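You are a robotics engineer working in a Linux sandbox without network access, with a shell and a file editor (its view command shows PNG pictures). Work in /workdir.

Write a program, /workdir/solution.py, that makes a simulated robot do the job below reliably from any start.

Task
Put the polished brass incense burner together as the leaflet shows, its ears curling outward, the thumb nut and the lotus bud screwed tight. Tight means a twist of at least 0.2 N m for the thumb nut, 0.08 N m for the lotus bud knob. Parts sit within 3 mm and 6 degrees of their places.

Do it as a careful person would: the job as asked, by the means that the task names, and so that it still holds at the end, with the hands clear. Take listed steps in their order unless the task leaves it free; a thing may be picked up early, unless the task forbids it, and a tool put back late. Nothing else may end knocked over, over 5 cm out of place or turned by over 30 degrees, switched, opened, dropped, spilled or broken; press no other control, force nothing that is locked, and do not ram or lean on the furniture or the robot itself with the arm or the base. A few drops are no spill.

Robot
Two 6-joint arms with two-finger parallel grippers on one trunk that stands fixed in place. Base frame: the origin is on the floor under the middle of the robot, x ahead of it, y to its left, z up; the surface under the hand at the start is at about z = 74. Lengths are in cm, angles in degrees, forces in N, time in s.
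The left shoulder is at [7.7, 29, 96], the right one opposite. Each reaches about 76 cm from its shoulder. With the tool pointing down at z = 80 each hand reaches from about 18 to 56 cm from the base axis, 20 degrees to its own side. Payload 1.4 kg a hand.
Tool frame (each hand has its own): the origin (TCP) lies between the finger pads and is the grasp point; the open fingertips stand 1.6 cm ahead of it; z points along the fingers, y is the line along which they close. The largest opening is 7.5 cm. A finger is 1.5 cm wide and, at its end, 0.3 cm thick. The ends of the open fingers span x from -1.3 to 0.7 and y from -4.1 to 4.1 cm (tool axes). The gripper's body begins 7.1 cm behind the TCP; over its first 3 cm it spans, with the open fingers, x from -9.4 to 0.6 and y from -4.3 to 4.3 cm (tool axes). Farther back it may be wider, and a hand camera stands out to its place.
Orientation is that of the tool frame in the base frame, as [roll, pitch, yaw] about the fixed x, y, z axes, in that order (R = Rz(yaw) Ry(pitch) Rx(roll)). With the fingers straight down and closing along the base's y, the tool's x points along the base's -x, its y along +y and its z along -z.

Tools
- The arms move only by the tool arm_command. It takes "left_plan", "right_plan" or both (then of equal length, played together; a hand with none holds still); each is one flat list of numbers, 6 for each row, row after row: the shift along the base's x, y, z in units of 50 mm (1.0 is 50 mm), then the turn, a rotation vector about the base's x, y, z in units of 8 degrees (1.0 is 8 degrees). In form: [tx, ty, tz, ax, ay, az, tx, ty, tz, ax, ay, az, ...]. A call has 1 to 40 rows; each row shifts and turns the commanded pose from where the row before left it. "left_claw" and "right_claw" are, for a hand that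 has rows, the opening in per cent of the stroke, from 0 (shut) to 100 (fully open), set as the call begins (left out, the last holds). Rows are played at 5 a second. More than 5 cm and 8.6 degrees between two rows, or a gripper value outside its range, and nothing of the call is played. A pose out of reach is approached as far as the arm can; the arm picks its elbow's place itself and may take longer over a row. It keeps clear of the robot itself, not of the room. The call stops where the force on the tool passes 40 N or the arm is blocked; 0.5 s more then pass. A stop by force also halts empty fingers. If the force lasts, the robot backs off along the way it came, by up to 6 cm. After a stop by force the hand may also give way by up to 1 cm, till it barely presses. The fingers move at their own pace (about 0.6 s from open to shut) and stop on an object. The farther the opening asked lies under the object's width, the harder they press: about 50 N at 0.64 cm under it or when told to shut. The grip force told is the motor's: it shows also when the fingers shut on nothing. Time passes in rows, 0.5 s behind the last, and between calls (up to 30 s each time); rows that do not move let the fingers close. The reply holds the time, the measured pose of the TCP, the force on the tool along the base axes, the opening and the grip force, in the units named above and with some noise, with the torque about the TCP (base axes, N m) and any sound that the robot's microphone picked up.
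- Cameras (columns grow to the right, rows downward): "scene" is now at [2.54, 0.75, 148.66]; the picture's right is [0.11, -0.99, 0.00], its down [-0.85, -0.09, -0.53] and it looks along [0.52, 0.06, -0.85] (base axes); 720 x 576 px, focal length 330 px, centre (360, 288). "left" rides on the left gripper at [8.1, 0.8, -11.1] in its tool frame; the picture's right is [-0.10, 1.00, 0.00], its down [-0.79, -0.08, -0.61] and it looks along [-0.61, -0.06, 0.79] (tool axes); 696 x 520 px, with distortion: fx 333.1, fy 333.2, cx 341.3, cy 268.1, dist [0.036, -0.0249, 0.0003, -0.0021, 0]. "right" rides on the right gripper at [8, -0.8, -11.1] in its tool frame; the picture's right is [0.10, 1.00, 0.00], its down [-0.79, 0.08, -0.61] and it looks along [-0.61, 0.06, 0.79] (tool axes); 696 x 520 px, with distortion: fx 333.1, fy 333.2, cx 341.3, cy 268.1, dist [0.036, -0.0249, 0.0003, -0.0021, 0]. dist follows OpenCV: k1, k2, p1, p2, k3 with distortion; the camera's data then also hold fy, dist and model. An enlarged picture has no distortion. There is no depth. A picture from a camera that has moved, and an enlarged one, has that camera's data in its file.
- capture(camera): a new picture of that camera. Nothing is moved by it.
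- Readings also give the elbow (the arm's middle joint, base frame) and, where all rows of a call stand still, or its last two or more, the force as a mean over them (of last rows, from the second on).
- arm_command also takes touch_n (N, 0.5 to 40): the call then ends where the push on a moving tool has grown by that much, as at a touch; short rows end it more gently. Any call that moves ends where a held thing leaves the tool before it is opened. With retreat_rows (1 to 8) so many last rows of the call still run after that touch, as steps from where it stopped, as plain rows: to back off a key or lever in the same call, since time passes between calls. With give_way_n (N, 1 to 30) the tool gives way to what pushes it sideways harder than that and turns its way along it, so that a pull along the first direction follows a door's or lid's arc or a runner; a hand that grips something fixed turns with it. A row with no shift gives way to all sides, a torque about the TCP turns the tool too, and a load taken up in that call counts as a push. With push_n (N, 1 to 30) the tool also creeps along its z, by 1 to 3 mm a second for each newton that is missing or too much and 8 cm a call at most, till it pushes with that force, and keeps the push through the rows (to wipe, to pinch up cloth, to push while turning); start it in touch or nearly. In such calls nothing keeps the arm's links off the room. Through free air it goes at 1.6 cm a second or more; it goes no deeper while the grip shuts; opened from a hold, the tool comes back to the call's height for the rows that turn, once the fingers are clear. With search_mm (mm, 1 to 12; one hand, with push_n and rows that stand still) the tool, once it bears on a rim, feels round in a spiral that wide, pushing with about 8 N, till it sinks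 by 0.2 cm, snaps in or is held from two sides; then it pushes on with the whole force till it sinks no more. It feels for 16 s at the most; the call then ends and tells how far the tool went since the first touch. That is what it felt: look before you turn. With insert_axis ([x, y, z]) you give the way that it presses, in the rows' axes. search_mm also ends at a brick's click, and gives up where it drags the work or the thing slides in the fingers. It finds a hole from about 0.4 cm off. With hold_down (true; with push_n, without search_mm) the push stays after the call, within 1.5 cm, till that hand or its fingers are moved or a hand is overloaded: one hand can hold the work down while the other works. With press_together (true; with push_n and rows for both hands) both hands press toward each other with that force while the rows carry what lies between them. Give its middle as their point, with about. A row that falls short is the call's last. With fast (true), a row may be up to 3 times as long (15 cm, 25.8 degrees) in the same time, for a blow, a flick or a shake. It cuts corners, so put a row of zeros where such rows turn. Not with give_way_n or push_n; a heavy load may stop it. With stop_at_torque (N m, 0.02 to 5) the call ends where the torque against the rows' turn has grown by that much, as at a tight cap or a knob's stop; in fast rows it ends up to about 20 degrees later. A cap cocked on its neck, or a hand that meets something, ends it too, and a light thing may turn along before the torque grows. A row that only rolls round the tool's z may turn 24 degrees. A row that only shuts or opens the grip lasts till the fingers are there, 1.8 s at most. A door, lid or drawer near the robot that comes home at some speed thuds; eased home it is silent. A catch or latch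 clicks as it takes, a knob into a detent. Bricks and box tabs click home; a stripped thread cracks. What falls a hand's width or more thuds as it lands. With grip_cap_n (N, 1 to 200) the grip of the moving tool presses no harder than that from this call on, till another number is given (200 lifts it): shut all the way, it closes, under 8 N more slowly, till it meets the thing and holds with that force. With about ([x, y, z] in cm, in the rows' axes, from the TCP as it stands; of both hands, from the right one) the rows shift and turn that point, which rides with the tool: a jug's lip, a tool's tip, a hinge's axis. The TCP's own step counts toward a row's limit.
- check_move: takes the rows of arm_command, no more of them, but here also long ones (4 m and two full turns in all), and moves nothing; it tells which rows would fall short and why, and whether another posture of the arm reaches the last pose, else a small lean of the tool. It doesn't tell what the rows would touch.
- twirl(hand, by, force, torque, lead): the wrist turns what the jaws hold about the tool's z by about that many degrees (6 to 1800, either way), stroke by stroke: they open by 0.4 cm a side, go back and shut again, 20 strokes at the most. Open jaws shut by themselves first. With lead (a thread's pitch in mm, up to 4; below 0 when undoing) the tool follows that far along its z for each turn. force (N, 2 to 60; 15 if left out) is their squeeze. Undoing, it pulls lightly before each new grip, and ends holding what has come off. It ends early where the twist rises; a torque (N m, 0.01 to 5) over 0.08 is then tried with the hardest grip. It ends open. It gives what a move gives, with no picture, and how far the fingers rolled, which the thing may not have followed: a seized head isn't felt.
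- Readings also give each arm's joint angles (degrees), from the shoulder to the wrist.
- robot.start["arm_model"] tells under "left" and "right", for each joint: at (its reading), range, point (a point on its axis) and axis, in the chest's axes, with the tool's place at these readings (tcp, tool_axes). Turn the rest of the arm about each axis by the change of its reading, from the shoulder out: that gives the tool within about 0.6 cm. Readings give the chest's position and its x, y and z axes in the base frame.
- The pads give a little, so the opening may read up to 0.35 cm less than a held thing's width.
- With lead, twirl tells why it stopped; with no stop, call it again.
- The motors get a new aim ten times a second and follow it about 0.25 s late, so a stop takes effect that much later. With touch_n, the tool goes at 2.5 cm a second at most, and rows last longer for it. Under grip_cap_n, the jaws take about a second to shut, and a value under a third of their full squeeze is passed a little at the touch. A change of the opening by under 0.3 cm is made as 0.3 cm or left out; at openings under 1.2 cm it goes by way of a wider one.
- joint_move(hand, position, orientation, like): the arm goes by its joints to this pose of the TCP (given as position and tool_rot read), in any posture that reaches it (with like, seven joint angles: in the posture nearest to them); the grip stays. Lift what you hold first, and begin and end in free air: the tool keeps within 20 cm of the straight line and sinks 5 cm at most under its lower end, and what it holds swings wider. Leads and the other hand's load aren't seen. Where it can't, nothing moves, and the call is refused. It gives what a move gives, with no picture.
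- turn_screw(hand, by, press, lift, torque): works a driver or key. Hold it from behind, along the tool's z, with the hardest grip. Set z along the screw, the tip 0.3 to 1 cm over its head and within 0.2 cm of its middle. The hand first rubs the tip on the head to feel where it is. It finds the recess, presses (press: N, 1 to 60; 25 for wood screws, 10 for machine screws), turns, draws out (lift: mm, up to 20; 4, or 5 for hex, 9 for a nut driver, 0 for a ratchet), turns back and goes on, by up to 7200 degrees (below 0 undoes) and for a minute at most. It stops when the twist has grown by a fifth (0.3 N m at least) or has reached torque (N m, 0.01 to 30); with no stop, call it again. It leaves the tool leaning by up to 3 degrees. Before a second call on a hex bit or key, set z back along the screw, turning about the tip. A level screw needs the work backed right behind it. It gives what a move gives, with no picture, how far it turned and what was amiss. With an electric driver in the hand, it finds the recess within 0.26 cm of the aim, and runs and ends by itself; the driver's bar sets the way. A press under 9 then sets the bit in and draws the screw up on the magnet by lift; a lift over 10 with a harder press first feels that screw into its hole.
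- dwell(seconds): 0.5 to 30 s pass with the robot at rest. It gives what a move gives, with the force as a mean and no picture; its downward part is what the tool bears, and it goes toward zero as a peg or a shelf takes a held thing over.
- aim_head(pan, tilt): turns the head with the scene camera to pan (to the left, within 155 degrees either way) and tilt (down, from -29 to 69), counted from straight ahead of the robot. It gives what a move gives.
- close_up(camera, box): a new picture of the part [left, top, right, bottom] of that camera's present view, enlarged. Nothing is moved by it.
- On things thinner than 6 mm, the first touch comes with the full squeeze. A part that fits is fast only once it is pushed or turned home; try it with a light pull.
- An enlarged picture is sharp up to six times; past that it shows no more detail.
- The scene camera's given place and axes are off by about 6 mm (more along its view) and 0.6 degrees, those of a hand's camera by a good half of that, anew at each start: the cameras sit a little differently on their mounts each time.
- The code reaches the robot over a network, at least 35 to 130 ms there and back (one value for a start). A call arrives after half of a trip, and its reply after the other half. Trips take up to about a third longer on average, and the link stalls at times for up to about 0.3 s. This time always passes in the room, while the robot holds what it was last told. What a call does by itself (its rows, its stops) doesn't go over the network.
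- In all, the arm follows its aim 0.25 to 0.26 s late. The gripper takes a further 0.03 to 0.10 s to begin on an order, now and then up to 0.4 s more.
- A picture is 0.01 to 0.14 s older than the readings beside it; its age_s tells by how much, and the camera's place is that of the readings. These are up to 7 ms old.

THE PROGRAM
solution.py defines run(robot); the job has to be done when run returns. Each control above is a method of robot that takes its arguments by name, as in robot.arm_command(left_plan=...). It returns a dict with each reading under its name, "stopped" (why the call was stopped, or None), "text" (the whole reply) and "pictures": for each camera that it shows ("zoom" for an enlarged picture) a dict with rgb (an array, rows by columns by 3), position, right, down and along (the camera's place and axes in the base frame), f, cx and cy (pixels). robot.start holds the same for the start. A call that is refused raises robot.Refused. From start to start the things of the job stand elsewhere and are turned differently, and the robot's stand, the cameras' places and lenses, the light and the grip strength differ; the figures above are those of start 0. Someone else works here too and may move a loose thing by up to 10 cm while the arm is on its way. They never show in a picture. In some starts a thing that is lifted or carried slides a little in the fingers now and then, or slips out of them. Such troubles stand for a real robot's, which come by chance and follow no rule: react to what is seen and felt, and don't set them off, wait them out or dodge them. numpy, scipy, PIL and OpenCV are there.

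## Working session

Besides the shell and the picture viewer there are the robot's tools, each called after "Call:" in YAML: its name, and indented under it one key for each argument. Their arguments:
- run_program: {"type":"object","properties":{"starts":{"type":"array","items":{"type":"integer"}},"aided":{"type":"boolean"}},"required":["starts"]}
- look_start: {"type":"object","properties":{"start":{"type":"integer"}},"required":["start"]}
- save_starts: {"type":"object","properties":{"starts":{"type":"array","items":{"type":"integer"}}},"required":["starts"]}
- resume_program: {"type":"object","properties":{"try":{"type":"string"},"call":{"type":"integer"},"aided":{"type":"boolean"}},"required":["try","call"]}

Start 0 reads:
time_s: 0.0
left_position: [30.25, 13.98, 98.72]
left_tool_rot: [-179.3, -0.1, 179.9]
left_ft_force: [-0.4, -0.3, -0.6]
left_torque: [-0.05, -0.02, -0.01]
left_finger_gap: 7.5
left_gripper_force: 0.0
left_joint angles: [28.9, 12.0, 0.0, 89.6, 78.1, 89.4, 28.9]
left_elbow: [12.6, 26.41, 121.82]
right_position: [27.48, -44.96, 100.43]
right_tool_rot: [-179.2, -0.7, 179.7]
right_ft_force: [-0.4, 0.0, -0.5]
right_torque: [0.01, 0.02, 0.03]
right_finger_gap: 7.5
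right_gripper_force: 0.0
right_joint angles: [-29.5, 6.3, 0.0, 92.6, 81.4, 91.1, -29.2]
right_elbow: [10.32, -32.42, 122.21]
chest position: [0.02, 0.0, 95.98]
chest axes: [[1.0, 0.0, 0.0], [0.0, 1.0, 0.0], [0.0, 0.0, 1.0]]
head pan, tilt: [6.0, 58.2]
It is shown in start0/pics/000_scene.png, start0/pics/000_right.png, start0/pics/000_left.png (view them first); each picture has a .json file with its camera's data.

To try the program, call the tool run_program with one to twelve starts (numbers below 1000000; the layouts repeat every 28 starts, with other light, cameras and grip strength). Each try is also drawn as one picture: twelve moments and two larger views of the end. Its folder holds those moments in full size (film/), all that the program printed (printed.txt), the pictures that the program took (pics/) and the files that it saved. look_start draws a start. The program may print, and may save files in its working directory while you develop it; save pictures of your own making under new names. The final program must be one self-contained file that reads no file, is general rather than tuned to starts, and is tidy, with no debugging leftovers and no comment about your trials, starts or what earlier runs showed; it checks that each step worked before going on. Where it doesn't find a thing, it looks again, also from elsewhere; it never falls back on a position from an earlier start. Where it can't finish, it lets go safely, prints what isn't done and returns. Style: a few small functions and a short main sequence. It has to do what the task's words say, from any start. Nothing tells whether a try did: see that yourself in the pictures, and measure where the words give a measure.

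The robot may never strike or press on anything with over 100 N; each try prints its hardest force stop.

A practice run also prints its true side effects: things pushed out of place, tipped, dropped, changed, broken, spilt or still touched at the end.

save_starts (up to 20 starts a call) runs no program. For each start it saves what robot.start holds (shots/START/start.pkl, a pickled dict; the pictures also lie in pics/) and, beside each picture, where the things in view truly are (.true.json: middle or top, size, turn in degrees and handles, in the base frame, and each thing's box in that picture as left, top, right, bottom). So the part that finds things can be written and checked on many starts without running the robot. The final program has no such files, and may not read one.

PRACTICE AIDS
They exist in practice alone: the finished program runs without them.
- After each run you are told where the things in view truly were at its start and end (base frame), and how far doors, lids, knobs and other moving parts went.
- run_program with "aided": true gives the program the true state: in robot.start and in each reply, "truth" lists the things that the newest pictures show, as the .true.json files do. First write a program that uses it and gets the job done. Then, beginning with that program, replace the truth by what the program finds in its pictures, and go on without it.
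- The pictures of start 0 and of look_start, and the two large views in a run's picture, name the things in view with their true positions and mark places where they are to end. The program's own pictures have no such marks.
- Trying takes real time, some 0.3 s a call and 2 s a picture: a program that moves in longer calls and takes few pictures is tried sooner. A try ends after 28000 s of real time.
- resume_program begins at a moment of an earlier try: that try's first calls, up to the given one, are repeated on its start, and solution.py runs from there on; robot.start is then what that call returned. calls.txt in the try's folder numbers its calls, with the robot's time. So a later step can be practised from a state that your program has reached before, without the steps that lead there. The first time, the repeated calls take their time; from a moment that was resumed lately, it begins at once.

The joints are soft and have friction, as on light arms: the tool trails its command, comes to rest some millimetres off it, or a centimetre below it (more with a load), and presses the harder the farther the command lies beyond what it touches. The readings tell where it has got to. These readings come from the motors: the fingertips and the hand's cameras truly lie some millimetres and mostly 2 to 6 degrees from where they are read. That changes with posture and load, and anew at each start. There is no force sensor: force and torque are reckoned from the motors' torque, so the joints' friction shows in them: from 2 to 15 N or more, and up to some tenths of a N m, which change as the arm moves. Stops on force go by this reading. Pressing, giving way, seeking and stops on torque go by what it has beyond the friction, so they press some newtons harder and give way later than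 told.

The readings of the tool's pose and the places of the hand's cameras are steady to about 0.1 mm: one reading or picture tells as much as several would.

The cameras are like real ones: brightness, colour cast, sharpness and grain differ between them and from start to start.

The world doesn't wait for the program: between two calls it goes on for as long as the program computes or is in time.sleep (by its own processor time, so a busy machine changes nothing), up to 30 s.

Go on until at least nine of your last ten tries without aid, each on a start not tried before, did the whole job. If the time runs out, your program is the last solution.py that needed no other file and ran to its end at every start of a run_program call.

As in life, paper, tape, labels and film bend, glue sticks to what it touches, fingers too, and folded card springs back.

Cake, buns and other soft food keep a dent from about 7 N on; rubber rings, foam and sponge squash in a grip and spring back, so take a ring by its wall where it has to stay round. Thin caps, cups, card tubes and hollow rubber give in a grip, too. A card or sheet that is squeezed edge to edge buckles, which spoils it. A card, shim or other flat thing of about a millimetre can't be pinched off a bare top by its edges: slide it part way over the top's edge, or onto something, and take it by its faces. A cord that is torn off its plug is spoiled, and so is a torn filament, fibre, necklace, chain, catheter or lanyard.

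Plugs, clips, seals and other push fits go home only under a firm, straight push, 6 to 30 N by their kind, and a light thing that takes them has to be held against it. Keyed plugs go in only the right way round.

```bash
cd /workdir; ls -laR . | head -50; for f in start0/pics/*.json; do echo $f; cat $f; echo; done; nproc; free -g; python3 -c "import sys,cv2,scipy,numpy;print(sys.version,cv2.__version__,scipy.__version__,numpy.__version__)"; pip list 2>/dev/null
```

```text
.:
total 16
drwxr-xr-x  4 agent agent 4096 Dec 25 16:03 .
drwxr-xr-x 22 root  root  4096 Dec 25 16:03 ..
drwxr-xr-x  2 agent agent 4096 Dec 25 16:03 pics
drwxr-xr-x  3 agent agent 4096 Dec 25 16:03 start0

./pics:
total 8
drwxr-xr-x 2 agent agent 4096 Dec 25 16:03 .
drwxr-xr-x 4 agent agent 4096 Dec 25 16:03 ..

./start0:
total 12
drwxr-xr-x 3 agent agent 4096 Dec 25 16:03 .
drwxr-xr-x 4 agent agent 4096 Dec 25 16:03 ..
drwxr-xr-x 2 agent agent 4096 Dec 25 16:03 pics

./start0/pics:
total 1452
drwxr-xr-x 2 agent agent   4096 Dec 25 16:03 .
drwxr-xr-x 3 agent agent   4096 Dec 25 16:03 ..
-rw-r--r-- 1 agent agent    275 Jan  1  1970 000_left.json
-rw-r--r-- 1 agent agent 505312 Jan  1  1970 000_left.png
-rw-r--r-- 1 agent agent    275 Jan  1  1970 000_right.json
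-rw-r--r-- 1 agent agent 407716 Jan  1  1970 000_right.png
-rw-r--r-- 1 agent agent    194 Jan  1  1970 000_scene.json
-rw-r--r-- 1 agent agent 546262 Jan  1  1970 000_scene.png
start0/pics/000_left.json
{"position": [22.28, 14.83, 109.67], "right": [0.0987, 0.9951, -0.0121], "down": [0.7875, -0.0707, 0.6123], "along": [0.6083, -0.0699, -0.7906], "f": 333.1, "cx": 341.3, "cy": 268.1, "fy": 333.2, "dist": [0.036, -0.0249, 0.0003, -0.0021, 0], "model": "radial", "age_s": 0.03}
start0/pics/000_right.json
{"position": [19.53, -45.6, 111.67], "right": [-0.0922, 0.9956, -0.0132], "down": [0.7952, 0.0816, 0.6008], "along": [0.5992, 0.0449, -0.7993], "f": 333.1, "cx": 341.3, "cy": 268.1, "fy": 333.2, "dist": [0.036, -0.0249, 0.0003, -0.0021, 0], "model": "radial", "age_s": 0.017}
start0/pics/000_scene.json
{"position": [2.54, 0.75, 148.66], "right": [0.1054, -0.9944, 0.0], "down": [-0.8454, -0.0896, -0.5266], "along": [0.5236, 0.0555, -0.8501], "f": 330.3, "cx": 360.0, "cy": 288.0, "age_s": 0.031}
2
               total        used        free      shared  buff/cache   available
Mem:               3           0           3           0           0           3
Swap:              0           0           0
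3.13.15 (main, Aug  5 2026, 12:25:43) [GCC 15.3.0] 4.12.0 1.16.1 2.3.5
```

View /workdir/start0/pics/000_scene.png

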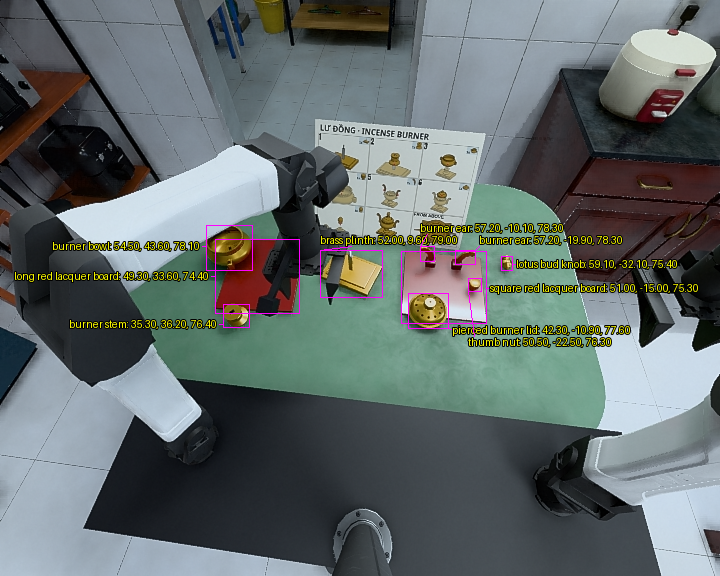

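View /workdir/start0/pics/000_right.png

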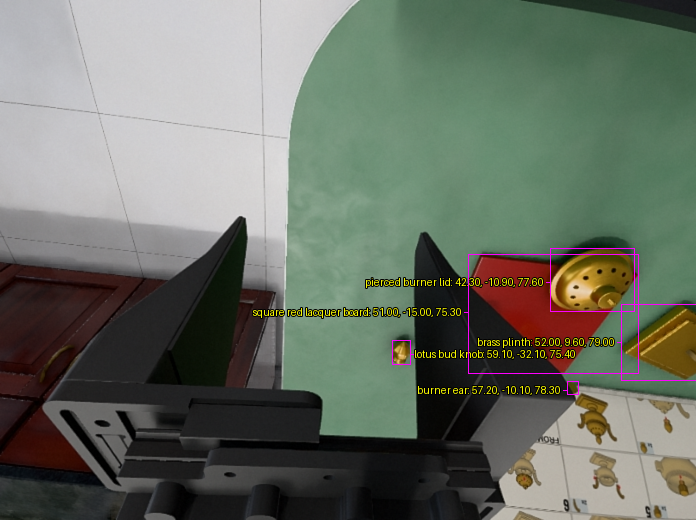

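View /workdir/start0/pics/000_left.png

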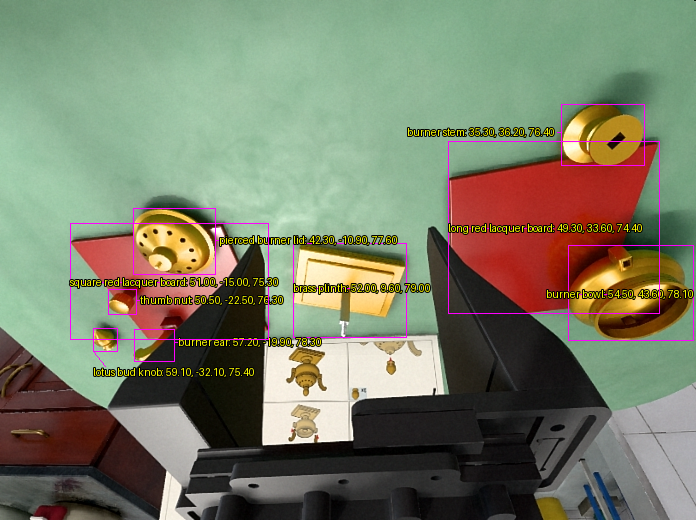

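Call:
save_starts:
  starts: [0,1,2,3,4,5,6,7,8,9,10,11,12,13]

```text
shots/0: start.pkl, pics/000_scene.true.json, pics/000_right.true.json, pics/000_left.true.json
shots/1: start.pkl, pics/000_scene.true.json, pics/000_right.true.json, pics/000_left.true.json
shots/2: start.pkl, pics/000_scene.true.json, pics/000_right.true.json, pics/000_left.true.json
shots/3: start.pkl, pics/000_scene.true.json, pics/000_right.true.json, pics/000_left.true.json
shots/4: start.pkl, pics/000_scene.true.json, pics/000_right.true.json, pics/000_left.true.json
shots/5: start.pkl, pics/000_scene.true.json, pics/000_right.true.json, pics/000_left.true.json
shots/6: start.pkl, pics/000_scene.true.json, pics/000_right.true.json, pics/000_left.true.json
shots/7: start.pkl, pics/000_scene.true.json, pics/000_right.true.json, pics/000_left.true.json
shots/8: start.pkl, pics/000_scene.true.json, pics/000_right.true.json, pics/000_left.true.json
shots/9: start.pkl, pics/000_scene.true.json, pics/000_right.true.json, pics/000_left.true.json
shots/10: start.pkl, pics/000_scene.true.json, pics/000_right.true.json, pics/000_left.true.json
shots/11: start.pkl, pics/000_scene.true.json, pics/000_right.true.json, pics/000_left.true.json
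shots/12: start.pkl, pics/000_scene.true.json, pics/000_right.true.json, pics/000_left.true.json
shots/13: start.pkl, pics/000_scene.true.json, pics/000_right.true.json, pics/000_left.true.json
```

```bash
cd /workdir; cat > solution.py <<'E'
import numpy as np, pickle
from PIL import Image
def run(robot):
    print({k:v for k,v in robot.start.items() if k not in('pictures',)})
    print([m for m in dir(robot) if not m.startswith('__')])
    r=robot.arm_command(left_plan=[-0.3,0.8,0.2,0,0,0]*8)
    print(r['text']); print(r.keys())
    r=robot.aim_head(pan=0,tilt=45)
    print(r['text']); print(r.keys())
    r=robot.capture(camera='scene')
    print(r['text']); print(r.keys())
    for b in ([280,190,480,350],[280,190,400,286],[360,190,480,286],[280,260,400,356],[360,260,480,356],[150,300,330,444],[300,320,420,416],[400,300,580,444]):
        r=robot.close_up(camera='scene',box=b)
        print(r['text'], {k:(v if k!='rgb' else v.shape) for k,v in r['pictures']['zoom'].items()})
E
```

```text
(no output)
```

Call:
run_program:
  starts: [0]
  aided: true

```text
start 0: the program ran to its end; ended at 4 s after 11 calls; force stops 0; side effects: none; picture: runs/002_start0/film.png
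truly, at the start (base frame, cm): brass plinth middle [52.0, 9.6, 79.0], turned -109.0 degrees; burner stem middle [35.3, 36.2, 76.4], turned -44.0 degrees; burner bowl middle [54.5, 43.6, 78.1], turned -156.0 degrees; burner ear middle [57.2, -10.1, 78.3], turned 90.0 degrees; burner ear middle [57.2, -19.9, 78.3], turned -90.0 degrees; pierced burner lid middle [42.3, -10.9, 77.6], turned -60.0 degrees; thumb nut middle [50.5, -22.5, 76.3], turned -90.0 degrees; lotus bud knob middle [59.1, -32.1, 75.4], turned 91.0 degrees; long red lacquer board middle [49.3, 33.6, 74.4], turned -86.0 degrees; square red lacquer board middle [51.0, -15.0, 75.3], turned -90.0 degrees
truly, at the end (base frame, cm): brass plinth middle [52.0, 9.6, 79.0], turned -109.0 degrees; burner stem middle [35.3, 36.2, 76.4], turned -44.0 degrees; burner bowl middle [54.5, 43.6, 78.1], turned -156.0 degrees; burner ear middle [57.2, -10.1, 78.3], turned 90.0 degrees; burner ear middle [57.2, -19.9, 78.3], turned -90.0 degrees; pierced burner lid middle [42.3, -10.9, 77.6], turned -60.0 degrees; thumb nut middle [50.5, -22.5, 76.3], turned -90.0 degrees; lotus bud knob middle [59.1, -32.1, 75.4], turned 91.0 degrees; long red lacquer board middle [49.3, 33.6, 74.4], turned -86.0 degrees
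[  3.94,   0.  , 150.48]), 'right': array([-3.e-04, -1.e+00,  0.e+00]), 'down': array([-7.078e-01,  2.000e-04, -7.064e-01]), 'along': array([ 7.064e-01, -2.000e-04, -7.078e-01]), 'f': 1189.2, 'cx': 288.0, 'cy': 352.8, 'age_s': 0.034, 'rgb': (576, 720, 3)}
6.00 times; it has an f, cx and cy of its own {'position': array([  3.94,   0.  , 150.48]), 'right': array([-4.e-04, -1.e+00,  0.e+00]), 'down': array([-7.078e-01,  2.000e-04, -7.064e-01]), 'along': array([ 7.064e-01, -2.000e-04, -7.078e-01]), 'f': 1982.0, 'cx': 480.0, 'cy': 588.0, 'age_s': 0.014, 'rgb': (576, 720, 3)}
6.00 times; it has an f, cx and cy of its own {'position': array([  3.94,   0.  , 150.48]), 'right': array([-4.e-04, -1.e+00,  0.e+00]), 'down': array([-7.078e-01,  3.000e-04, -7.064e-01]), 'along': array([ 7.064e-01, -3.000e-04, -7.078e-01]), 'f': 1982.0, 'cx': 0.0, 'cy': 588.0, 'age_s': 0.017, 'rgb': (576, 720, 3)}
6.00 times; it has an f, cx and cy of its own {'position': array([  3.94,   0.  , 150.48]), 'right': array([-4.e-04, -1.e+00,  0.e+00]), 'down': array([-7.078e-01,  3.000e-04, -7.064e-01]), 'along': array([ 7.064e-01, -3.000e-04, -7.078e-01]), 'f': 1982.0, 'cx': 480.0, 'cy': 168.0, 'age_s': 0.02, 'rgb': (576, 720, 3)}
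6.00 times; it has an f, cx and cy of its own {'position': array([  3.94,   0.  , 150.48]), 'right': array([-4.e-04, -1.e+00,  0.e+00]), 'down': array([-7.078e-01,  3.000e-04, -7.064e-01]), 'along': array([ 7.064e-01, -3.000e-04, -7.078e-01]), 'f': 1982.0, 'cx': 0.0, 'cy': 168.0, 'age_s': 0.043, 'rgb': (576, 720, 3)}
4.00 times; it has an f, cx and cy of its own {'position': array([  3.94,   0.  , 150.48]), 'right': array([-4.e-04, -1.e+00,  0.e+00]), 'down': array([-7.078e-01,  3.000e-04, -7.064e-01]), 'along': array([ 7.064e-01, -3.000e-04, -7.078e-01]), 'f': 1321.3, 'cx': 840.0, 'cy': -48.0, 'age_s': 0.022, 'rgb': (576, 720, 3)}
6.00 times; it has an f, cx and cy of its own {'position': array([  3.94,   0.  , 150.48]), 'right': array([-4.e-04, -1.e+00,  0.e+00]), 'down': array([-7.078e-01,  3.000e-04, -7.064e-01]), 'along': array([ 7.064e-01, -3.000e-04, -7.078e-01]), 'f': 1982.0, 'cx': 360.0, 'cy': -192.0, 'age_s': 0.025, 'rgb': (576, 720, 3)}
4.00 times; it has an f, cx and cy of its own {'position': array([  3.94,   0.  , 150.48]), 'right': array([-4.e-04, -1.e+00,  0.e+00]), 'down': array([-7.078e-01,  3.000e-04, -7.064e-01]), 'along': array([ 7.064e-01, -3.000e-04, -7.078e-01]), 'f': 1321.3, 'cx': -160.0, 'cy': -48.0, 'age_s': 0.038, 'rgb': (576, 720, 3)}
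```

```bash
cd /workdir; ls -R runs | head -60; cat runs/002_start0/printed.txt | cut -c1-6000 | head -40; cat runs/002_start0/calls.txt; cat shots/0/pics/000_scene.true.json
```

```text
runs:
002_start0

runs/002_start0:
calls.txt
film
film.png
pics
printed.txt
solution.py

runs/002_start0/film:
00_0s.png
01_0s.png
02_0s.png
03_3s.png
04_3s.png
05_3s.png
06_3s.png
07_3s.png
08_3s.png
09_4s.png
10_4s.png
11_4s.png

runs/002_start0/pics:
000_left.json
000_left.png
000_right.json
000_right.png
000_scene.json
000_scene.png
003_scene.json
003_scene.png
004_zoom.json
004_zoom.png
005_zoom.json
005_zoom.png
006_zoom.json
006_zoom.png
007_zoom.json
007_zoom.png
008_zoom.json
008_zoom.png
009_zoom.json
009_zoom.png
010_zoom.json
010_zoom.png
011_zoom.json
011_zoom.png
{'stopped': None, 'text': 'time_s: 0.0\nleft_position: [30.25, 13.98, 98.72]\nleft_tool_rot: [-179.3, -0.1, 179.9]\nleft_ft_force: [-0.4, -0.3, -0.6]\nleft_torque: [-0.05, -0.02, -0.01]\nleft_finger_gap: 7.5\nleft_gripper_force: 0.0\nleft_joint angles: [28.9, 12.0, 0.0, 89.6, 78.1, 89.4, 28.9]\nleft_elbow: [12.6, 26.41, 121.82]\nright_position: [27.48, -44.96, 100.43]\nright_tool_rot: [-179.2, -0.7, 179.7]\nright_ft_force: [-0.4, 0.0, -0.5]\nright_torque: [0.01, 0.02, 0.03]\nright_finger_gap: 7.5\nright_gripper_force: 0.0\nright_joint angles: [-29.5, 6.3, 0.0, 92.6, 81.4, 91.1, -29.2]\nright_elbow: [10.32, -32.42, 122.21]\nchest position: [0.02, 0.0, 95.98]\nchest axes: [[1.0, 0.0, 0.0], [0.0, 1.0, 0.0], [0.0, 0.0, 1.0]]\nhead pan, tilt: [6.0, 58.2]', 'time_s': 0.0, 'left_position': [30.25, 13.98, 98.72], 'left_tool_rot': [-179.3, -0.1, 179.9], 'left_ft_force': [-0.4, -0.3, -0.6], 'left_torque': [-0.05, -0.02, -0.01], 'left_finger_gap': 7.5, 'left_gripper_force': 0.0, 'left_joint angles': [28.9, 12.0, 0.0, 89.6,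 78.1, 89.4, 28.9], 'left_elbow': [12.6, 26.41, 121.82], 'right_position': [27.48, -44.96, 100.43], 'right_tool_rot': [-179.2, -0.7, 179.7], 'right_ft_force': [-0.4, 0.0, -0.5], 'right_torque': [0.01, 0.02, 0.03], 'right_finger_gap': 7.5, 'right_gripper_force': 0.0, 'right_joint angles': [-29.5, 6.3, 0.0, 92.6, 81.4, 91.1, -29.2], 'right_elbow': [10.32, -32.42, 122.21], 'chest position': [0.02, 0.0, 95.98], 'chest axes': [[1.0, 0.0, 0.0], [0.0, 1.0, 0.0], [0.0, 0.0, 1.0]], 'head pan, tilt': [6.0, 58.2], 'truth': [{'name': 'brass plinth', 'centre': [52.0, 9.6, 79.0], 'size': [14.0, 10.0, 10.1], 'yaw': -109.0, 'tilt': 0, 'foot_top_z': [74.0, 84.1]}, {'name': 'burner stem', 'centre': [35.3, 36.2, 76.4], 'size': [5.4, 5.4, 4.0], 'yaw': -44.0, 'tilt': 10, 'foot_top_z': [73.8, 79.0]}, {'name': 'burner bowl', 'centre': [54.5, 43.6, 78.1], 'size': [15.2, 11.8, 6.6], 'yaw': -156.0, 'tilt': 0, 'foot_top_z': [74.8, 81.4]}, {'name': 'burner ear', 'centre': [57.2, -10.1, 78.3], 'size': [4.0, 0.6, 7.1], 'yaw': 90.0, 'tilt': 3, 'foot_top_z': [74.7, 81.9]}, {'name': 'burner ear', 'centre': [57.2, -19.9, 78.3], 'size': [4.0, 0.6, 7.1], 'yaw': -90.0, 'tilt': 3, 'foot_top_z': [74.7, 81.9]}, {'name': 'pierced burner lid', 'centre': [42.3, -10.9, 77.6], 'size': [9.8, 9.8, 5.7], 'yaw': -60.0, 'tilt': 0, 'foot_top_z': [74.8, 80.5]}, {'name': 'thumb nut', 'centre': [50.5, -22.5, 76.3], 'size': [2.8, 2.8, 3.0], 'yaw': -90.0, 'tilt': 0, 'foot_top_z': [74.8, 77.8]}, {'name': 'lotus bud knob', 'centre': [59.1, -32.1, 75.4], 'size': [2.7, 2.7, 4.0], 'yaw': 91.0, 'tilt': 90, 'foot_top_z': [73.6, 77.1]}, {'name': 'long red lacquer board', 'centre': [49.3, 33.6, 74.4], 'size': [20.0, 23.0, 0.8], 'yaw': -86.0, 'tilt': 0, 'foot_top_z': [74.0, 74.8]}, {'name': 'square red lacquer board', 'centre': [51.0,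 -15.0, 75.3], 'size': [21.0, 20.0, 2.6], 'yaw': -90.0, 'tilt': 0, 'foot_top_z': [74.0, 76.6]}], 'arm_model': {'left': {'at': [28.93, 12.05, 0.0, 89.62, 78.06, 89.38, 28.87], 'range': [[-148.0, 173.0], [-88.0, 118.0], [0.0, 0.0], [2.0, 175.0], [-88.0, 88.0], [2.0, 178.0], [-118.0, 118.0]], 'point': [[6.0, 30.0, -4.09], [7.75, 29.03, 0.0], [7.75, 29.03, 0.0], [12.57, 26.37, 25.82], [34.63, 14.17, 26.74], [38.12, 12.25, 19.36], [34.66, 14.12, 15.81]], 'axis': [[0.0, 0.0, -1.0], [0.4837, 0.8752, 0.0], [0.0, 0.0, 0.0], [0.4837, 0.8752, 0.0], [0.4837, 0.8752, 0.0], [0.8752, -0.4837, 0.0047], [0.0011, 0.0117, 0.9999]], 'slides': [False, False, False, False, False, False, False], 'tcp': [30.25, 13.97, 2.72], 'tool_axes': [[-1.0, 0.001, 0.0011], [0.001, 0.9999, -0.0117], [-0.0011, -0.0117, -0.9999]]}, 'right': {'at': [-29.48, 6.27, 0.0, 92.6, 81.4, 91.07, -29.18], 'range': [[-148.0, 173.0], [-88.0, 118.0], [0.0, 0.0], [2.0, 175.0], [-88.0, 88.0], [2.0, 178.0], [-118.0, 118.0]], 'point': [[6.0, -30.0, -4.09], [7.74, -30.98, 0.0], [7.74, -30.98, 0.0], [10.25, -32.4, 26.24], [32.13, -44.77, 28.4], [35.54, -46.7, 20.98], [32.05, -44.8, 17.47]], 'axis': [[0.0, 0.0, 1.0], [0.4921, 0.8705, 0.0], [0.0, 0.0, 0.0], [0.4921, 0.8705, 0.0], [0.4921, 0.8705, 0.0], [-0.8705, 0.4921, 0.0046], [-0.0131, -0.0139, -0.9998]], 'slides': [False, False, False, False, False, False, False], 'tcp': [27.48, -44.96, 4.43], 'tool_axes': [[-0.9999, 0.0053, 0.0131], [0.0051, 0.9999, -0.014], [-0.0131, -0.0139, -0.9998]]}}}
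['Refused', '_answer', '_n', 'start']
time_s: 1.6
left_position: [24.13, 31.96, 102.99]
left_tool_rot: [179.9, 0.5, -179.7]
left_ft_force: [1.5, -1.0, 1.0]
left_torque: [0.07, -0.05, 0.02]
left_finger_gap: 7.5
left_gripper_force: 0.0
left_joint angles: [-5.0, -9.3, 0.0, 101.7, 87.2, 90.0, -4.7]
left_elbow: [3.68, 29.79, 122.01]
left hand out of reach, approached as far as the arm can: row 5 (row 5: joint 4 at its end (1 is at the shoulder); short by 2.2 cm and 0.0 degrees)
right_position: [27.48, -44.96, 100.42]
right_tool_rot: [-179.2, -0.8, 179.7]
right_ft_force: [-0.5, 0.3, 1.0]
right_torque: [0.0, 0.0, 0.03]
right_finger_gap: 7.5
right_gripper_force: 0.0
right_joint angles: [-29.5, 6.3, 0.0, 92.6, 81.4, 91.1, -29.2]
right_elbow: [10.32, -32.42, 122.21]
left joints allow a turn about the tool's z of: [30.0, -50.0]
chest position: [0.02, 0.0, 95.98]
chest axes: [[1.0, 0.0001, 0.0], [-0.0001, 1.0, 0.0], [0.0, 0.0, 1.0]]
head pan, tilt: [6.0, 58.2]
dict_keys(['stopped', 'text', 'time_s', 'left_position', 'left_tool_rot', 'left_ft_force', 'left_torque', 'left_finger_gap', 'left_gripper_force', 'left_joint angles', 'left_elbow', 'left hand out of reach, approached as far as the arm can', 'right_position', 'right_tool_rot', 'right_ft_force', 'right_torque', 'right_finger_gap', 'right_gripper_force', 'right_joint angles', 'right_elbow', "left joints allow a turn about the tool's z of", 'chest position', 'chest axes', 'head pan, tilt', 'truth', 'pictures'])
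time_s: 2.8
left_position: [24.13, 31.96, 102.98]
left_tool_rot: [179.9, 0.5, -179.7]
left_ft_force: [2.6, -0.5, 1.3]
left_torque: [0.03, -0.01, 0.05]
left_finger_gap: 7.5
left_gripper_force: 0.0
left_joint angles: [-5.0, -9.4, 0.0, 101.7, 87.2, 90.0, -4.7]
left_elbow: [3.68, 29.79, 122.01]
right_position: [27.48, -44.96, 100.43]
right_tool_rot: [-179.2, -0.8, 179.7]
right_ft_force: [0.4, 0.2, -0.4]
right_torque: [-0.01, 0.0, 0.01]
right_finger_gap: 7.5
right_gripper_force: 0.0
1 1.6 s arm_command
2 2.8 s aim_head
3 2.9 s capture
4 3.0 s close_up
5 3.0 s close_up
6 3.1 s close_up
7 3.2 s close_up
8 3.3 s close_up
9 3.3 s close_up
10 3.4 s close_up
11 3.5 s close_up
{"time_s": 0.0, "things": [{"name": "brass plinth", "centre": [52.0, 9.6, 79.0], "size": [14.0, 10.0, 10.1], "yaw": -109.0, "tilt": 0, "foot_top_z": [74.0, 84.1], "box": [320, 250, 382, 297]}, {"name": "burner stem", "centre": [35.3, 36.2, 76.4], "size": [5.4, 5.4, 4.0], "yaw": -44.0, "tilt": 10, "foot_top_z": [73.8, 79.0], "box": [223, 304, 249, 327]}, {"name": "burner bowl", "centre": [54.5, 43.6, 78.1], "size": [15.2, 11.8, 6.6], "yaw": -156.0, "tilt": 0, "foot_top_z": [74.8, 81.4], "box": [206, 225, 252, 270]}, {"name": "burner ear", "centre": [57.2, -10.1, 78.3], "size": [4.0, 0.6, 7.1], "yaw": 90.0, "tilt": 3, "foot_top_z": [74.7, 81.9], "box": [420, 246, 434, 261]}, {"name": "burner ear", "centre": [57.2, -19.9, 78.3], "size": [4.0, 0.6, 7.1], "yaw": -90.0, "tilt": 3, "foot_top_z": [74.7, 81.9], "box": [455, 250, 475, 264]}, {"name": "pierced burner lid", "centre": [42.3, -10.9, 77.6], "size": [9.8, 9.8, 5.7], "yaw": -60.0, "tilt": 0, "foot_top_z": [74.8, 80.5], "box": [408, 293, 448, 328]}, {"name": "thumb nut", "centre": [50.5, -22.5, 76.3], "size": [2.8, 2.8, 3.0], "yaw": -90.0, "tilt": 0, "foot_top_z":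 [74.8, 77.8], "box": [468, 278, 481, 291]}, {"name": "lotus bud knob", "centre": [59.1, -32.1, 75.4], "size": [2.7, 2.7, 4.0], "yaw": 91.0, "tilt": 90, "foot_top_z": [73.6, 77.1], "box": [501, 256, 512, 270]}, {"name": "long red lacquer board", "centre": [49.3, 33.6, 74.4], "size": [20.0, 23.0, 0.8], "yaw": -86.0, "tilt": 0, "foot_top_z": [74.0, 74.8], "box": [215, 239, 299, 313]}, {"name": "square red lacquer board", "centre": [51.0, -15.0, 75.3], "size": [21.0, 20.0, 2.6], "yaw": -90.0, "tilt": 0, "foot_top_z": [74.0, 76.6], "box": [401, 251, 486, 323]}]}
```

View /workdir/runs/002_start0/pics/004_zoom.png

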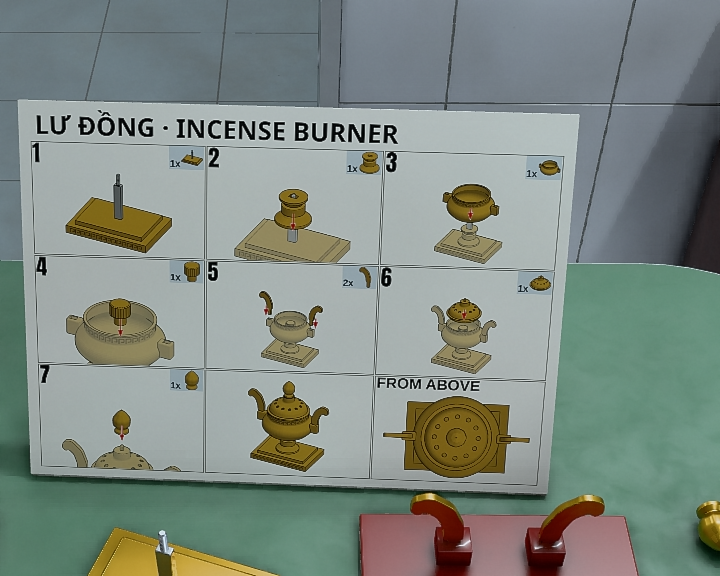

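View /workdir/runs/002_start0/pics/003_scene.png

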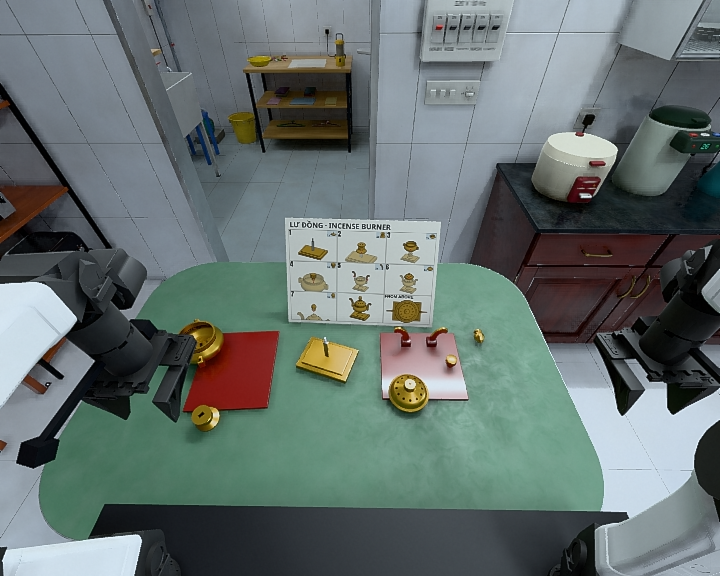

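View /workdir/runs/002_start0/film.png

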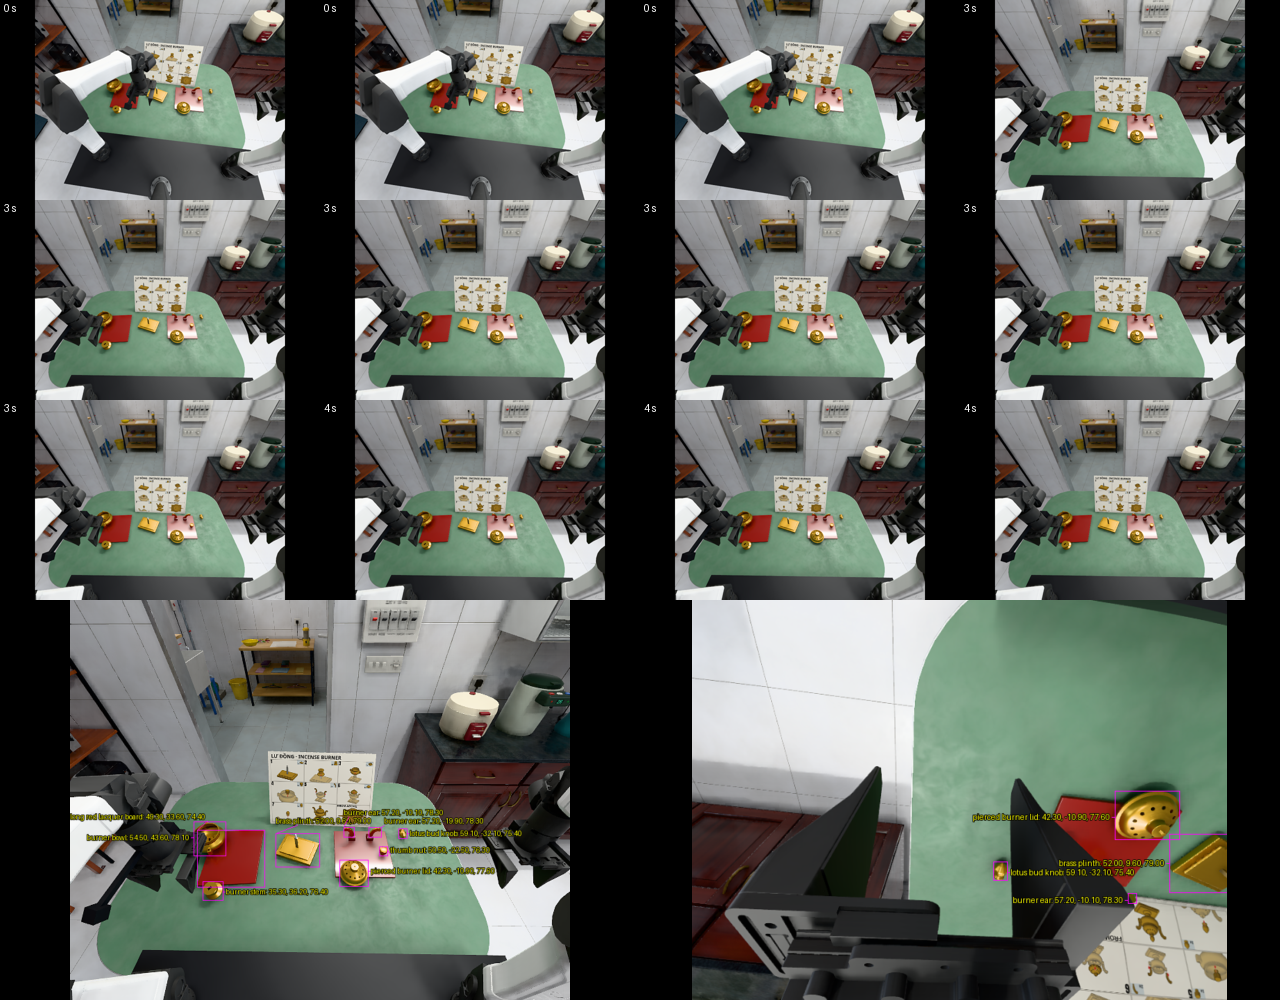

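```bash
cd /workdir; mkdir -p tools v; cat > tools/mont.py <<'E'
import sys
from PIL import Image, ImageDraw
# usage: mont.py out cols scale files...(file[:l,t,r,b])
out,cols,sc=sys.argv[1],int(sys.argv[2]),float(sys.argv[3])
ims=[]
for a in sys.argv[4:]:
    p=a.split(':'); im=Image.open(p[0]).convert('RGB')
    if len(p)>1: im=im.crop(tuple(map(int,p[1].split(','))))
    im=im.resize((int(im.width*sc),int(im.height*sc)),Image.LANCZOS)
    ImageDraw.Draw(im).text((2,2),'/'.join(p[0].split('/')[-3:]).replace('/pics',''),fill=(255,0,255))
    ims.append(im)
w=max(i.width for i in ims);h=max(i.height for i in ims)
M=Image.new('RGB',(w*cols,h*((len(ims)+cols-1)//cols)))
for k,i in enumerate(ims): M.paste(i,(k%cols*w,k//cols*h))
M.save(out)
E
P=runs/002_start0/pics; python3 tools/mont.py v/a.png 2 1 $P/005_zoom.png $P/006_zoom.png $P/007_zoom.png $P/008_zoom.png; python3 tools/mont.py v/b.png 2 1 $P/009_zoom.png $P/010_zoom.png $P/011_zoom.png
python3 - <<'E'
import json,pickle
for s in range(14):
    d=pickle.load(open(f'shots/{s}/start.pkl','rb'))
    print(s,d['left_position'],d['right_position'],d['chest position'],d['head pan, tilt'],d['arm_model']['left']['point'][0])
    T={}
    for c in('scene','left','right'):
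        for t in json.load(open(f'shots/{s}/pics/000_{c}.true.json'))['things']:
            T[(t['name'],tuple(t['centre']))]=t
    print('   '+'; '.join(f"{t['name'].split()[-1] if 'board' not in t['name'] else t['name'].split()[0]} {t['centre']} y{t['yaw']:.0f} t{t['tilt']}"+(f" {t['size']}" if s in(1,2) else '') for t in T.values()))
E
```

```text
0 [30.25, 13.98, 98.72] [27.48, -44.96, 100.43] [0.02, 0.0, 95.98] [6.0, 58.2] [6.0, 30.0, -4.09]
   plinth [52.0, 9.6, 79.0] y-109 t0; stem [35.3, 36.2, 76.4] y-44 t10; bowl [54.5, 43.6, 78.1] y-156 t0; ear [57.2, -10.1, 78.3] y90 t3; ear [57.2, -19.9, 78.3] y-90 t3; lid [42.3, -10.9, 77.6] y-60 t0; nut [50.5, -22.5, 76.3] y-90 t0; knob [59.1, -32.1, 75.4] y91 t90; long [49.3, 33.6, 74.4] y-86 t0; square [51.0, -15.0, 75.3] y-90 t0
1 [36.03, 22.11, 96.36] [28.73, -42.63, 101.26] [0.0, -0.01, 96.0] [19.7, 47.4] [6.0, 30.0, -4.09]
   plinth [53.5, 15.9, 79.0] y-62 t0 [14.0, 10.0, 10.1]; stem [37.9, 34.5, 76.8] y35 t0 [5.4, 5.4, 4.0]; bowl [53.7, 47.5, 78.1] y81 t0 [15.2, 11.8, 6.6]; ear [57.2, -5.1, 78.3] y90 t3 [4.0, 0.6, 7.1]; ear [57.2, -14.9, 78.3] y-90 t3 [4.0, 0.6, 7.1]; lid [45.1, -4.5, 77.6] y76 t0 [9.8, 9.8, 5.7]; nut [50.5, -17.5, 76.3] y-90 t0 [2.8, 2.8, 3.0]; knob [42.0, -13.9, 76.1] y-122 t90 [2.7, 2.7, 4.0]; long [49.2, 38.0, 74.4] y-93 t0 [20.0, 23.0, 0.8]; square [51.0, -10.0, 75.3] y-90 t0 [21.0, 20.0, 2.6]; leaflet [76.4, 8.2, 87.3] y-91 t0 [42.0, 19.3, 26.5]
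2 [30.94, 12.26, 99.47] [25.94, -46.46, 99.2] [0.0, -0.0, 96.0] [9.7, 50.3] [6.0, 30.0, -4.09]
   plinth [52.8, 5.9, 79.0] y-101 t0 [14.0, 10.0, 10.1]; stem [37.3, 29.4, 76.4] y116 t10 [5.4, 5.4, 4.0]; bowl [55.1, 31.6, 78.1] y-93 t0 [15.2, 11.8, 6.6]; ear [57.2, -10.1, 78.3] y90 t3 [4.0, 0.6, 7.1]; ear [57.2, -19.9, 78.3] y-90 t3 [4.0, 0.6, 7.1]; lid [47.0, -11.0, 77.6] y-90 t0 [9.8, 9.8, 5.7]; nut [46.5, -32.4, 75.5] y-25 t180 [2.8, 2.8, 3.0]; knob [44.6, -20.4, 76.1] y137 t90 [2.7, 2.7, 4.0]; long [51.1, 31.8, 74.4] y-93 t0 [20.0, 23.0, 0.8]; square [51.0, -15.0, 75.3] y-90 t0 [21.0, 20.0, 2.6]
3 [34.64, 26.05, 98.5] [28.95, -42.21, 98.25] [0.01, 0.01, 96.0] [13.8, 53.6] [6.0, 30.0, -4.09]
   plinth [50.9, 17.2, 79.0] y-81 t0; stem [45.6, 47.6, 76.8] y18 t0; bowl [57.5, 41.8, 78.1] y-88 t0; ear [57.2, -0.1, 78.3] y90 t3; ear [57.2, -9.9, 78.3] y-90 t3; lid [47.0, -1.0, 77.6] y-90 t0; nut [50.1, -14.4, 76.3] y37 t0; knob [42.4, -10.4, 76.1] y44 t90; long [53.5, 41.6, 74.4] y-88 t0; square [51.0, -5.0, 75.3] y-90 t0
4 [34.51, 19.15, 96.33] [27.98, -43.69, 96.06] [-0.0, -0.01, 96.03] [5.2, 55.4] [6.0, 30.0, -4.09]
   plinth [51.9, 15.0, 79.0] y-76 t0; stem [41.4, 39.0, 76.8] y-12 t0; bowl [56.0, 37.3, 78.1] y-91 t0; ear [58.1, -5.4, 78.3] y86 t3; ear [57.4, -15.2, 78.3] y-94 t3; lid [45.5, -7.6, 77.6] y-159 t0; nut [51.1, -18.2, 76.3] y178 t0; knob [42.4, -19.2, 76.1] y-33 t90; long [52.0, 37.4, 74.4] y-91 t0; square [51.6, -9.8, 75.3] y-94 t0; leaflet [75.5, 17.6, 87.3] y-90 t0
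5 [31.02, 13.01, 99.56] [26.46, -45.67, 101.24] [-0.01, -0.0, 96.0] [7.7, 57.7] [6.0, 30.0, -4.09]
   plinth [52.0, 7.9, 79.0] y-77 t0; stem [36.8, 36.2, 76.0] y172 t0; bowl [56.2, 30.2, 78.1] y-93 t0; ear [57.3, -10.7, 78.3] y87 t3; ear [56.8, -20.6, 78.3] y-93 t3; lid [42.6, -9.1, 77.6] y-126 t0; nut [52.9, -20.1, 76.3] y123 t0; knob [45.0, -20.5, 76.1] y33 t90; long [52.2, 30.5, 74.4] y-93 t0; square [50.8, -15.3, 75.3] y-93 t0
6 [26.46, 7.12, 96.32] [24.49, -48.49, 96.25] [0.02, 0.01, 95.98] [6.8, 63.5] [6.0, 30.0, -4.09]
   plinth [51.2, 2.9, 79.0] y-80 t0; stem [42.1, 22.7, 76.8] y-162 t0; bowl [61.4, 28.6, 78.1] y1 t0; ear [57.2, -20.1, 78.3] y90 t3; ear [57.2, -29.9, 78.3] y-90 t3; lid [43.0, -22.7, 77.6] y-87 t0; nut [50.5, -32.5, 76.3] y-90 t0; knob [46.0, -35.0, 76.1] y168 t87; long [52.2, 23.7, 74.4] y-88 t0; square [51.0, -25.0, 75.3] y-90 t0
7 [31.31, 23.56, 100.84] [28.14, -43.08, 98.21] [-0.01, 0.0, 95.98] [21.0, 46.9] [6.0, 30.0, -4.09]
   plinth [51.9, 15.0, 79.0] y-78 t0; stem [43.4, 41.5, 76.8] y32 t0; ear [59.4, -6.0, 78.3] y89 t3; ear [59.3, -15.8, 78.3] y-91 t3; lid [49.2, -6.8, 77.6] y-91 t0; nut [54.0, -17.6, 76.3] y-47 t0; knob [47.9, -16.2, 76.1] y-125 t90; long [51.7, 37.8, 74.4] y-88 t0
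8 [31.08, 11.91, 96.43] [25.56, -47.29, 96.18] [0.01, 0.0, 96.0] [10.1, 52.9] [6.0, 30.0, -4.09]
   plinth [52.5, 2.8, 79.0] y-111 t0; stem [40.5, 32.6, 76.8] y-5 t0; bowl [54.2, 34.3, 78.1] y9 t0; ear [57.4, -14.7, 78.3] y92 t3; ear [57.7, -24.6, 78.3] y-88 t3; lid [41.7, -14.7, 77.6] y151 t0; nut [45.5, -28.3, 76.3] y-33 t0; knob [51.7, -20.7, 76.2] y86 t90; long [49.3, 26.7, 74.4] y-81 t0; square [51.3, -19.8, 75.3] y-88 t0
9 [25.67, 9.89, 101.89] [26.35, -45.95, 96.22] [0.01, -0.0, 96.01] [10.0, 57.5] [6.0, 30.0, -4.09]
   plinth [53.6, 8.9, 79.0] y-93 t0; stem [41.7, 32.5, 76.8] y-135 t0; bowl [59.0, 26.7, 78.1] y-87 t0; ear [57.2, -10.1, 78.3] y90 t3; ear [57.2, -19.9, 78.3] y-90 t3; lid [42.2, -11.5, 77.6] y-34 t0; nut [50.8, -21.1, 76.3] y180 t0; knob [53.4, -13.8, 76.1] y-7 t90; long [52.0, 32.5, 74.4] y-90 t0; square [51.0, -15.0, 75.3] y-90 t0
10 [24.94, 10.84, 102.52] [30.87, -12.67, 99.86] [-0.01, -0.0, 96.0] [11.0, 58.1] [6.0, 30.0, -4.09]
   plinth [53.6, 13.4, 79.0] y-94 t0; stem [41.0, 37.1, 76.8] y158 t0; bowl [56.5, 36.3, 78.1] y-96 t0; ear [57.2, -5.1, 78.3] y90 t3; ear [57.2, -14.9, 78.3] y-90 t3; lid [40.3, -5.7, 77.6] y174 t11; nut [52.4, -20.0, 76.3] y-96 t0; knob [44.9, -20.4, 76.1] y176 t94; square [51.0, -10.0, 75.3] y-90 t0
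11 [26.07, 8.38, 99.78] [24.83, -47.53, 96.06] [0.01, 0.01, 96.0] [8.0, 56.9] [6.0, 30.0, -4.09]
   plinth [53.9, 2.4, 79.0] y-82 t0; stem [41.5, 33.7, 76.8] y-73 t0; bowl [55.8, 31.0, 78.1] y-85 t0; ear [57.2, -15.1, 78.3] y90 t3; ear [57.2, -24.9, 78.3] y-90 t3; lid [47.0, -16.0, 77.6] y-90 t0; nut [51.9, -29.8, 76.3] y-55 t0; knob [44.1, -24.2, 76.1] y-13 t90; long [51.2, 28.8, 74.4] y-98 t0; square [51.0, -20.0, 75.3] y-90 t0
12 [33.45, 21.69, 96.29] [28.61, -42.44, 98.37] [-0.0, 0.01, 96.0] [1.3, 53.3] [6.0, 30.0, -4.09]
   plinth [51.3, 17.4, 79.0] y-89 t0; stem [38.6, 38.7, 76.5] y-109 t11; bowl [55.4, 40.8, 78.1] y-85 t0; ear [57.3, -4.7, 78.3] y88 t3; ear [57.0, -14.5, 78.3] y-92 t3; lid [48.6, -4.1, 77.6] y-109 t0; nut [49.8, -13.6, 76.3] y-163 t0; knob [42.0, -16.5, 76.1] y-1 t90; long [52.0, 37.5, 74.4] y-90 t0; square [51.0, -9.4, 75.3] y-92 t0
13 [33.65, 19.97, 96.4] [28.59, -42.98, 98.81] [-0.01, 0.0, 96.01] [4.9, 57.4] [6.0, 30.0, -4.09]
   plinth [53.3, 14.8, 79.0] y-67 t0; stem [35.0, 37.1, 76.0] y-56 t0; bowl [55.0, 44.7, 78.1] y29 t0; ear [57.2, -5.1, 78.3] y90 t3; ear [57.2, -14.9, 78.3] y-90 t3; lid [49.2, -4.9, 77.6] y-157 t0; nut [51.6, -16.4, 76.3] y-138 t0; knob [44.2, -17.5, 76.8] y-90 t0; long [52.5, 39.0, 74.4] y-91 t0; square [51.0, -10.0, 75.3] y-90 t0
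```

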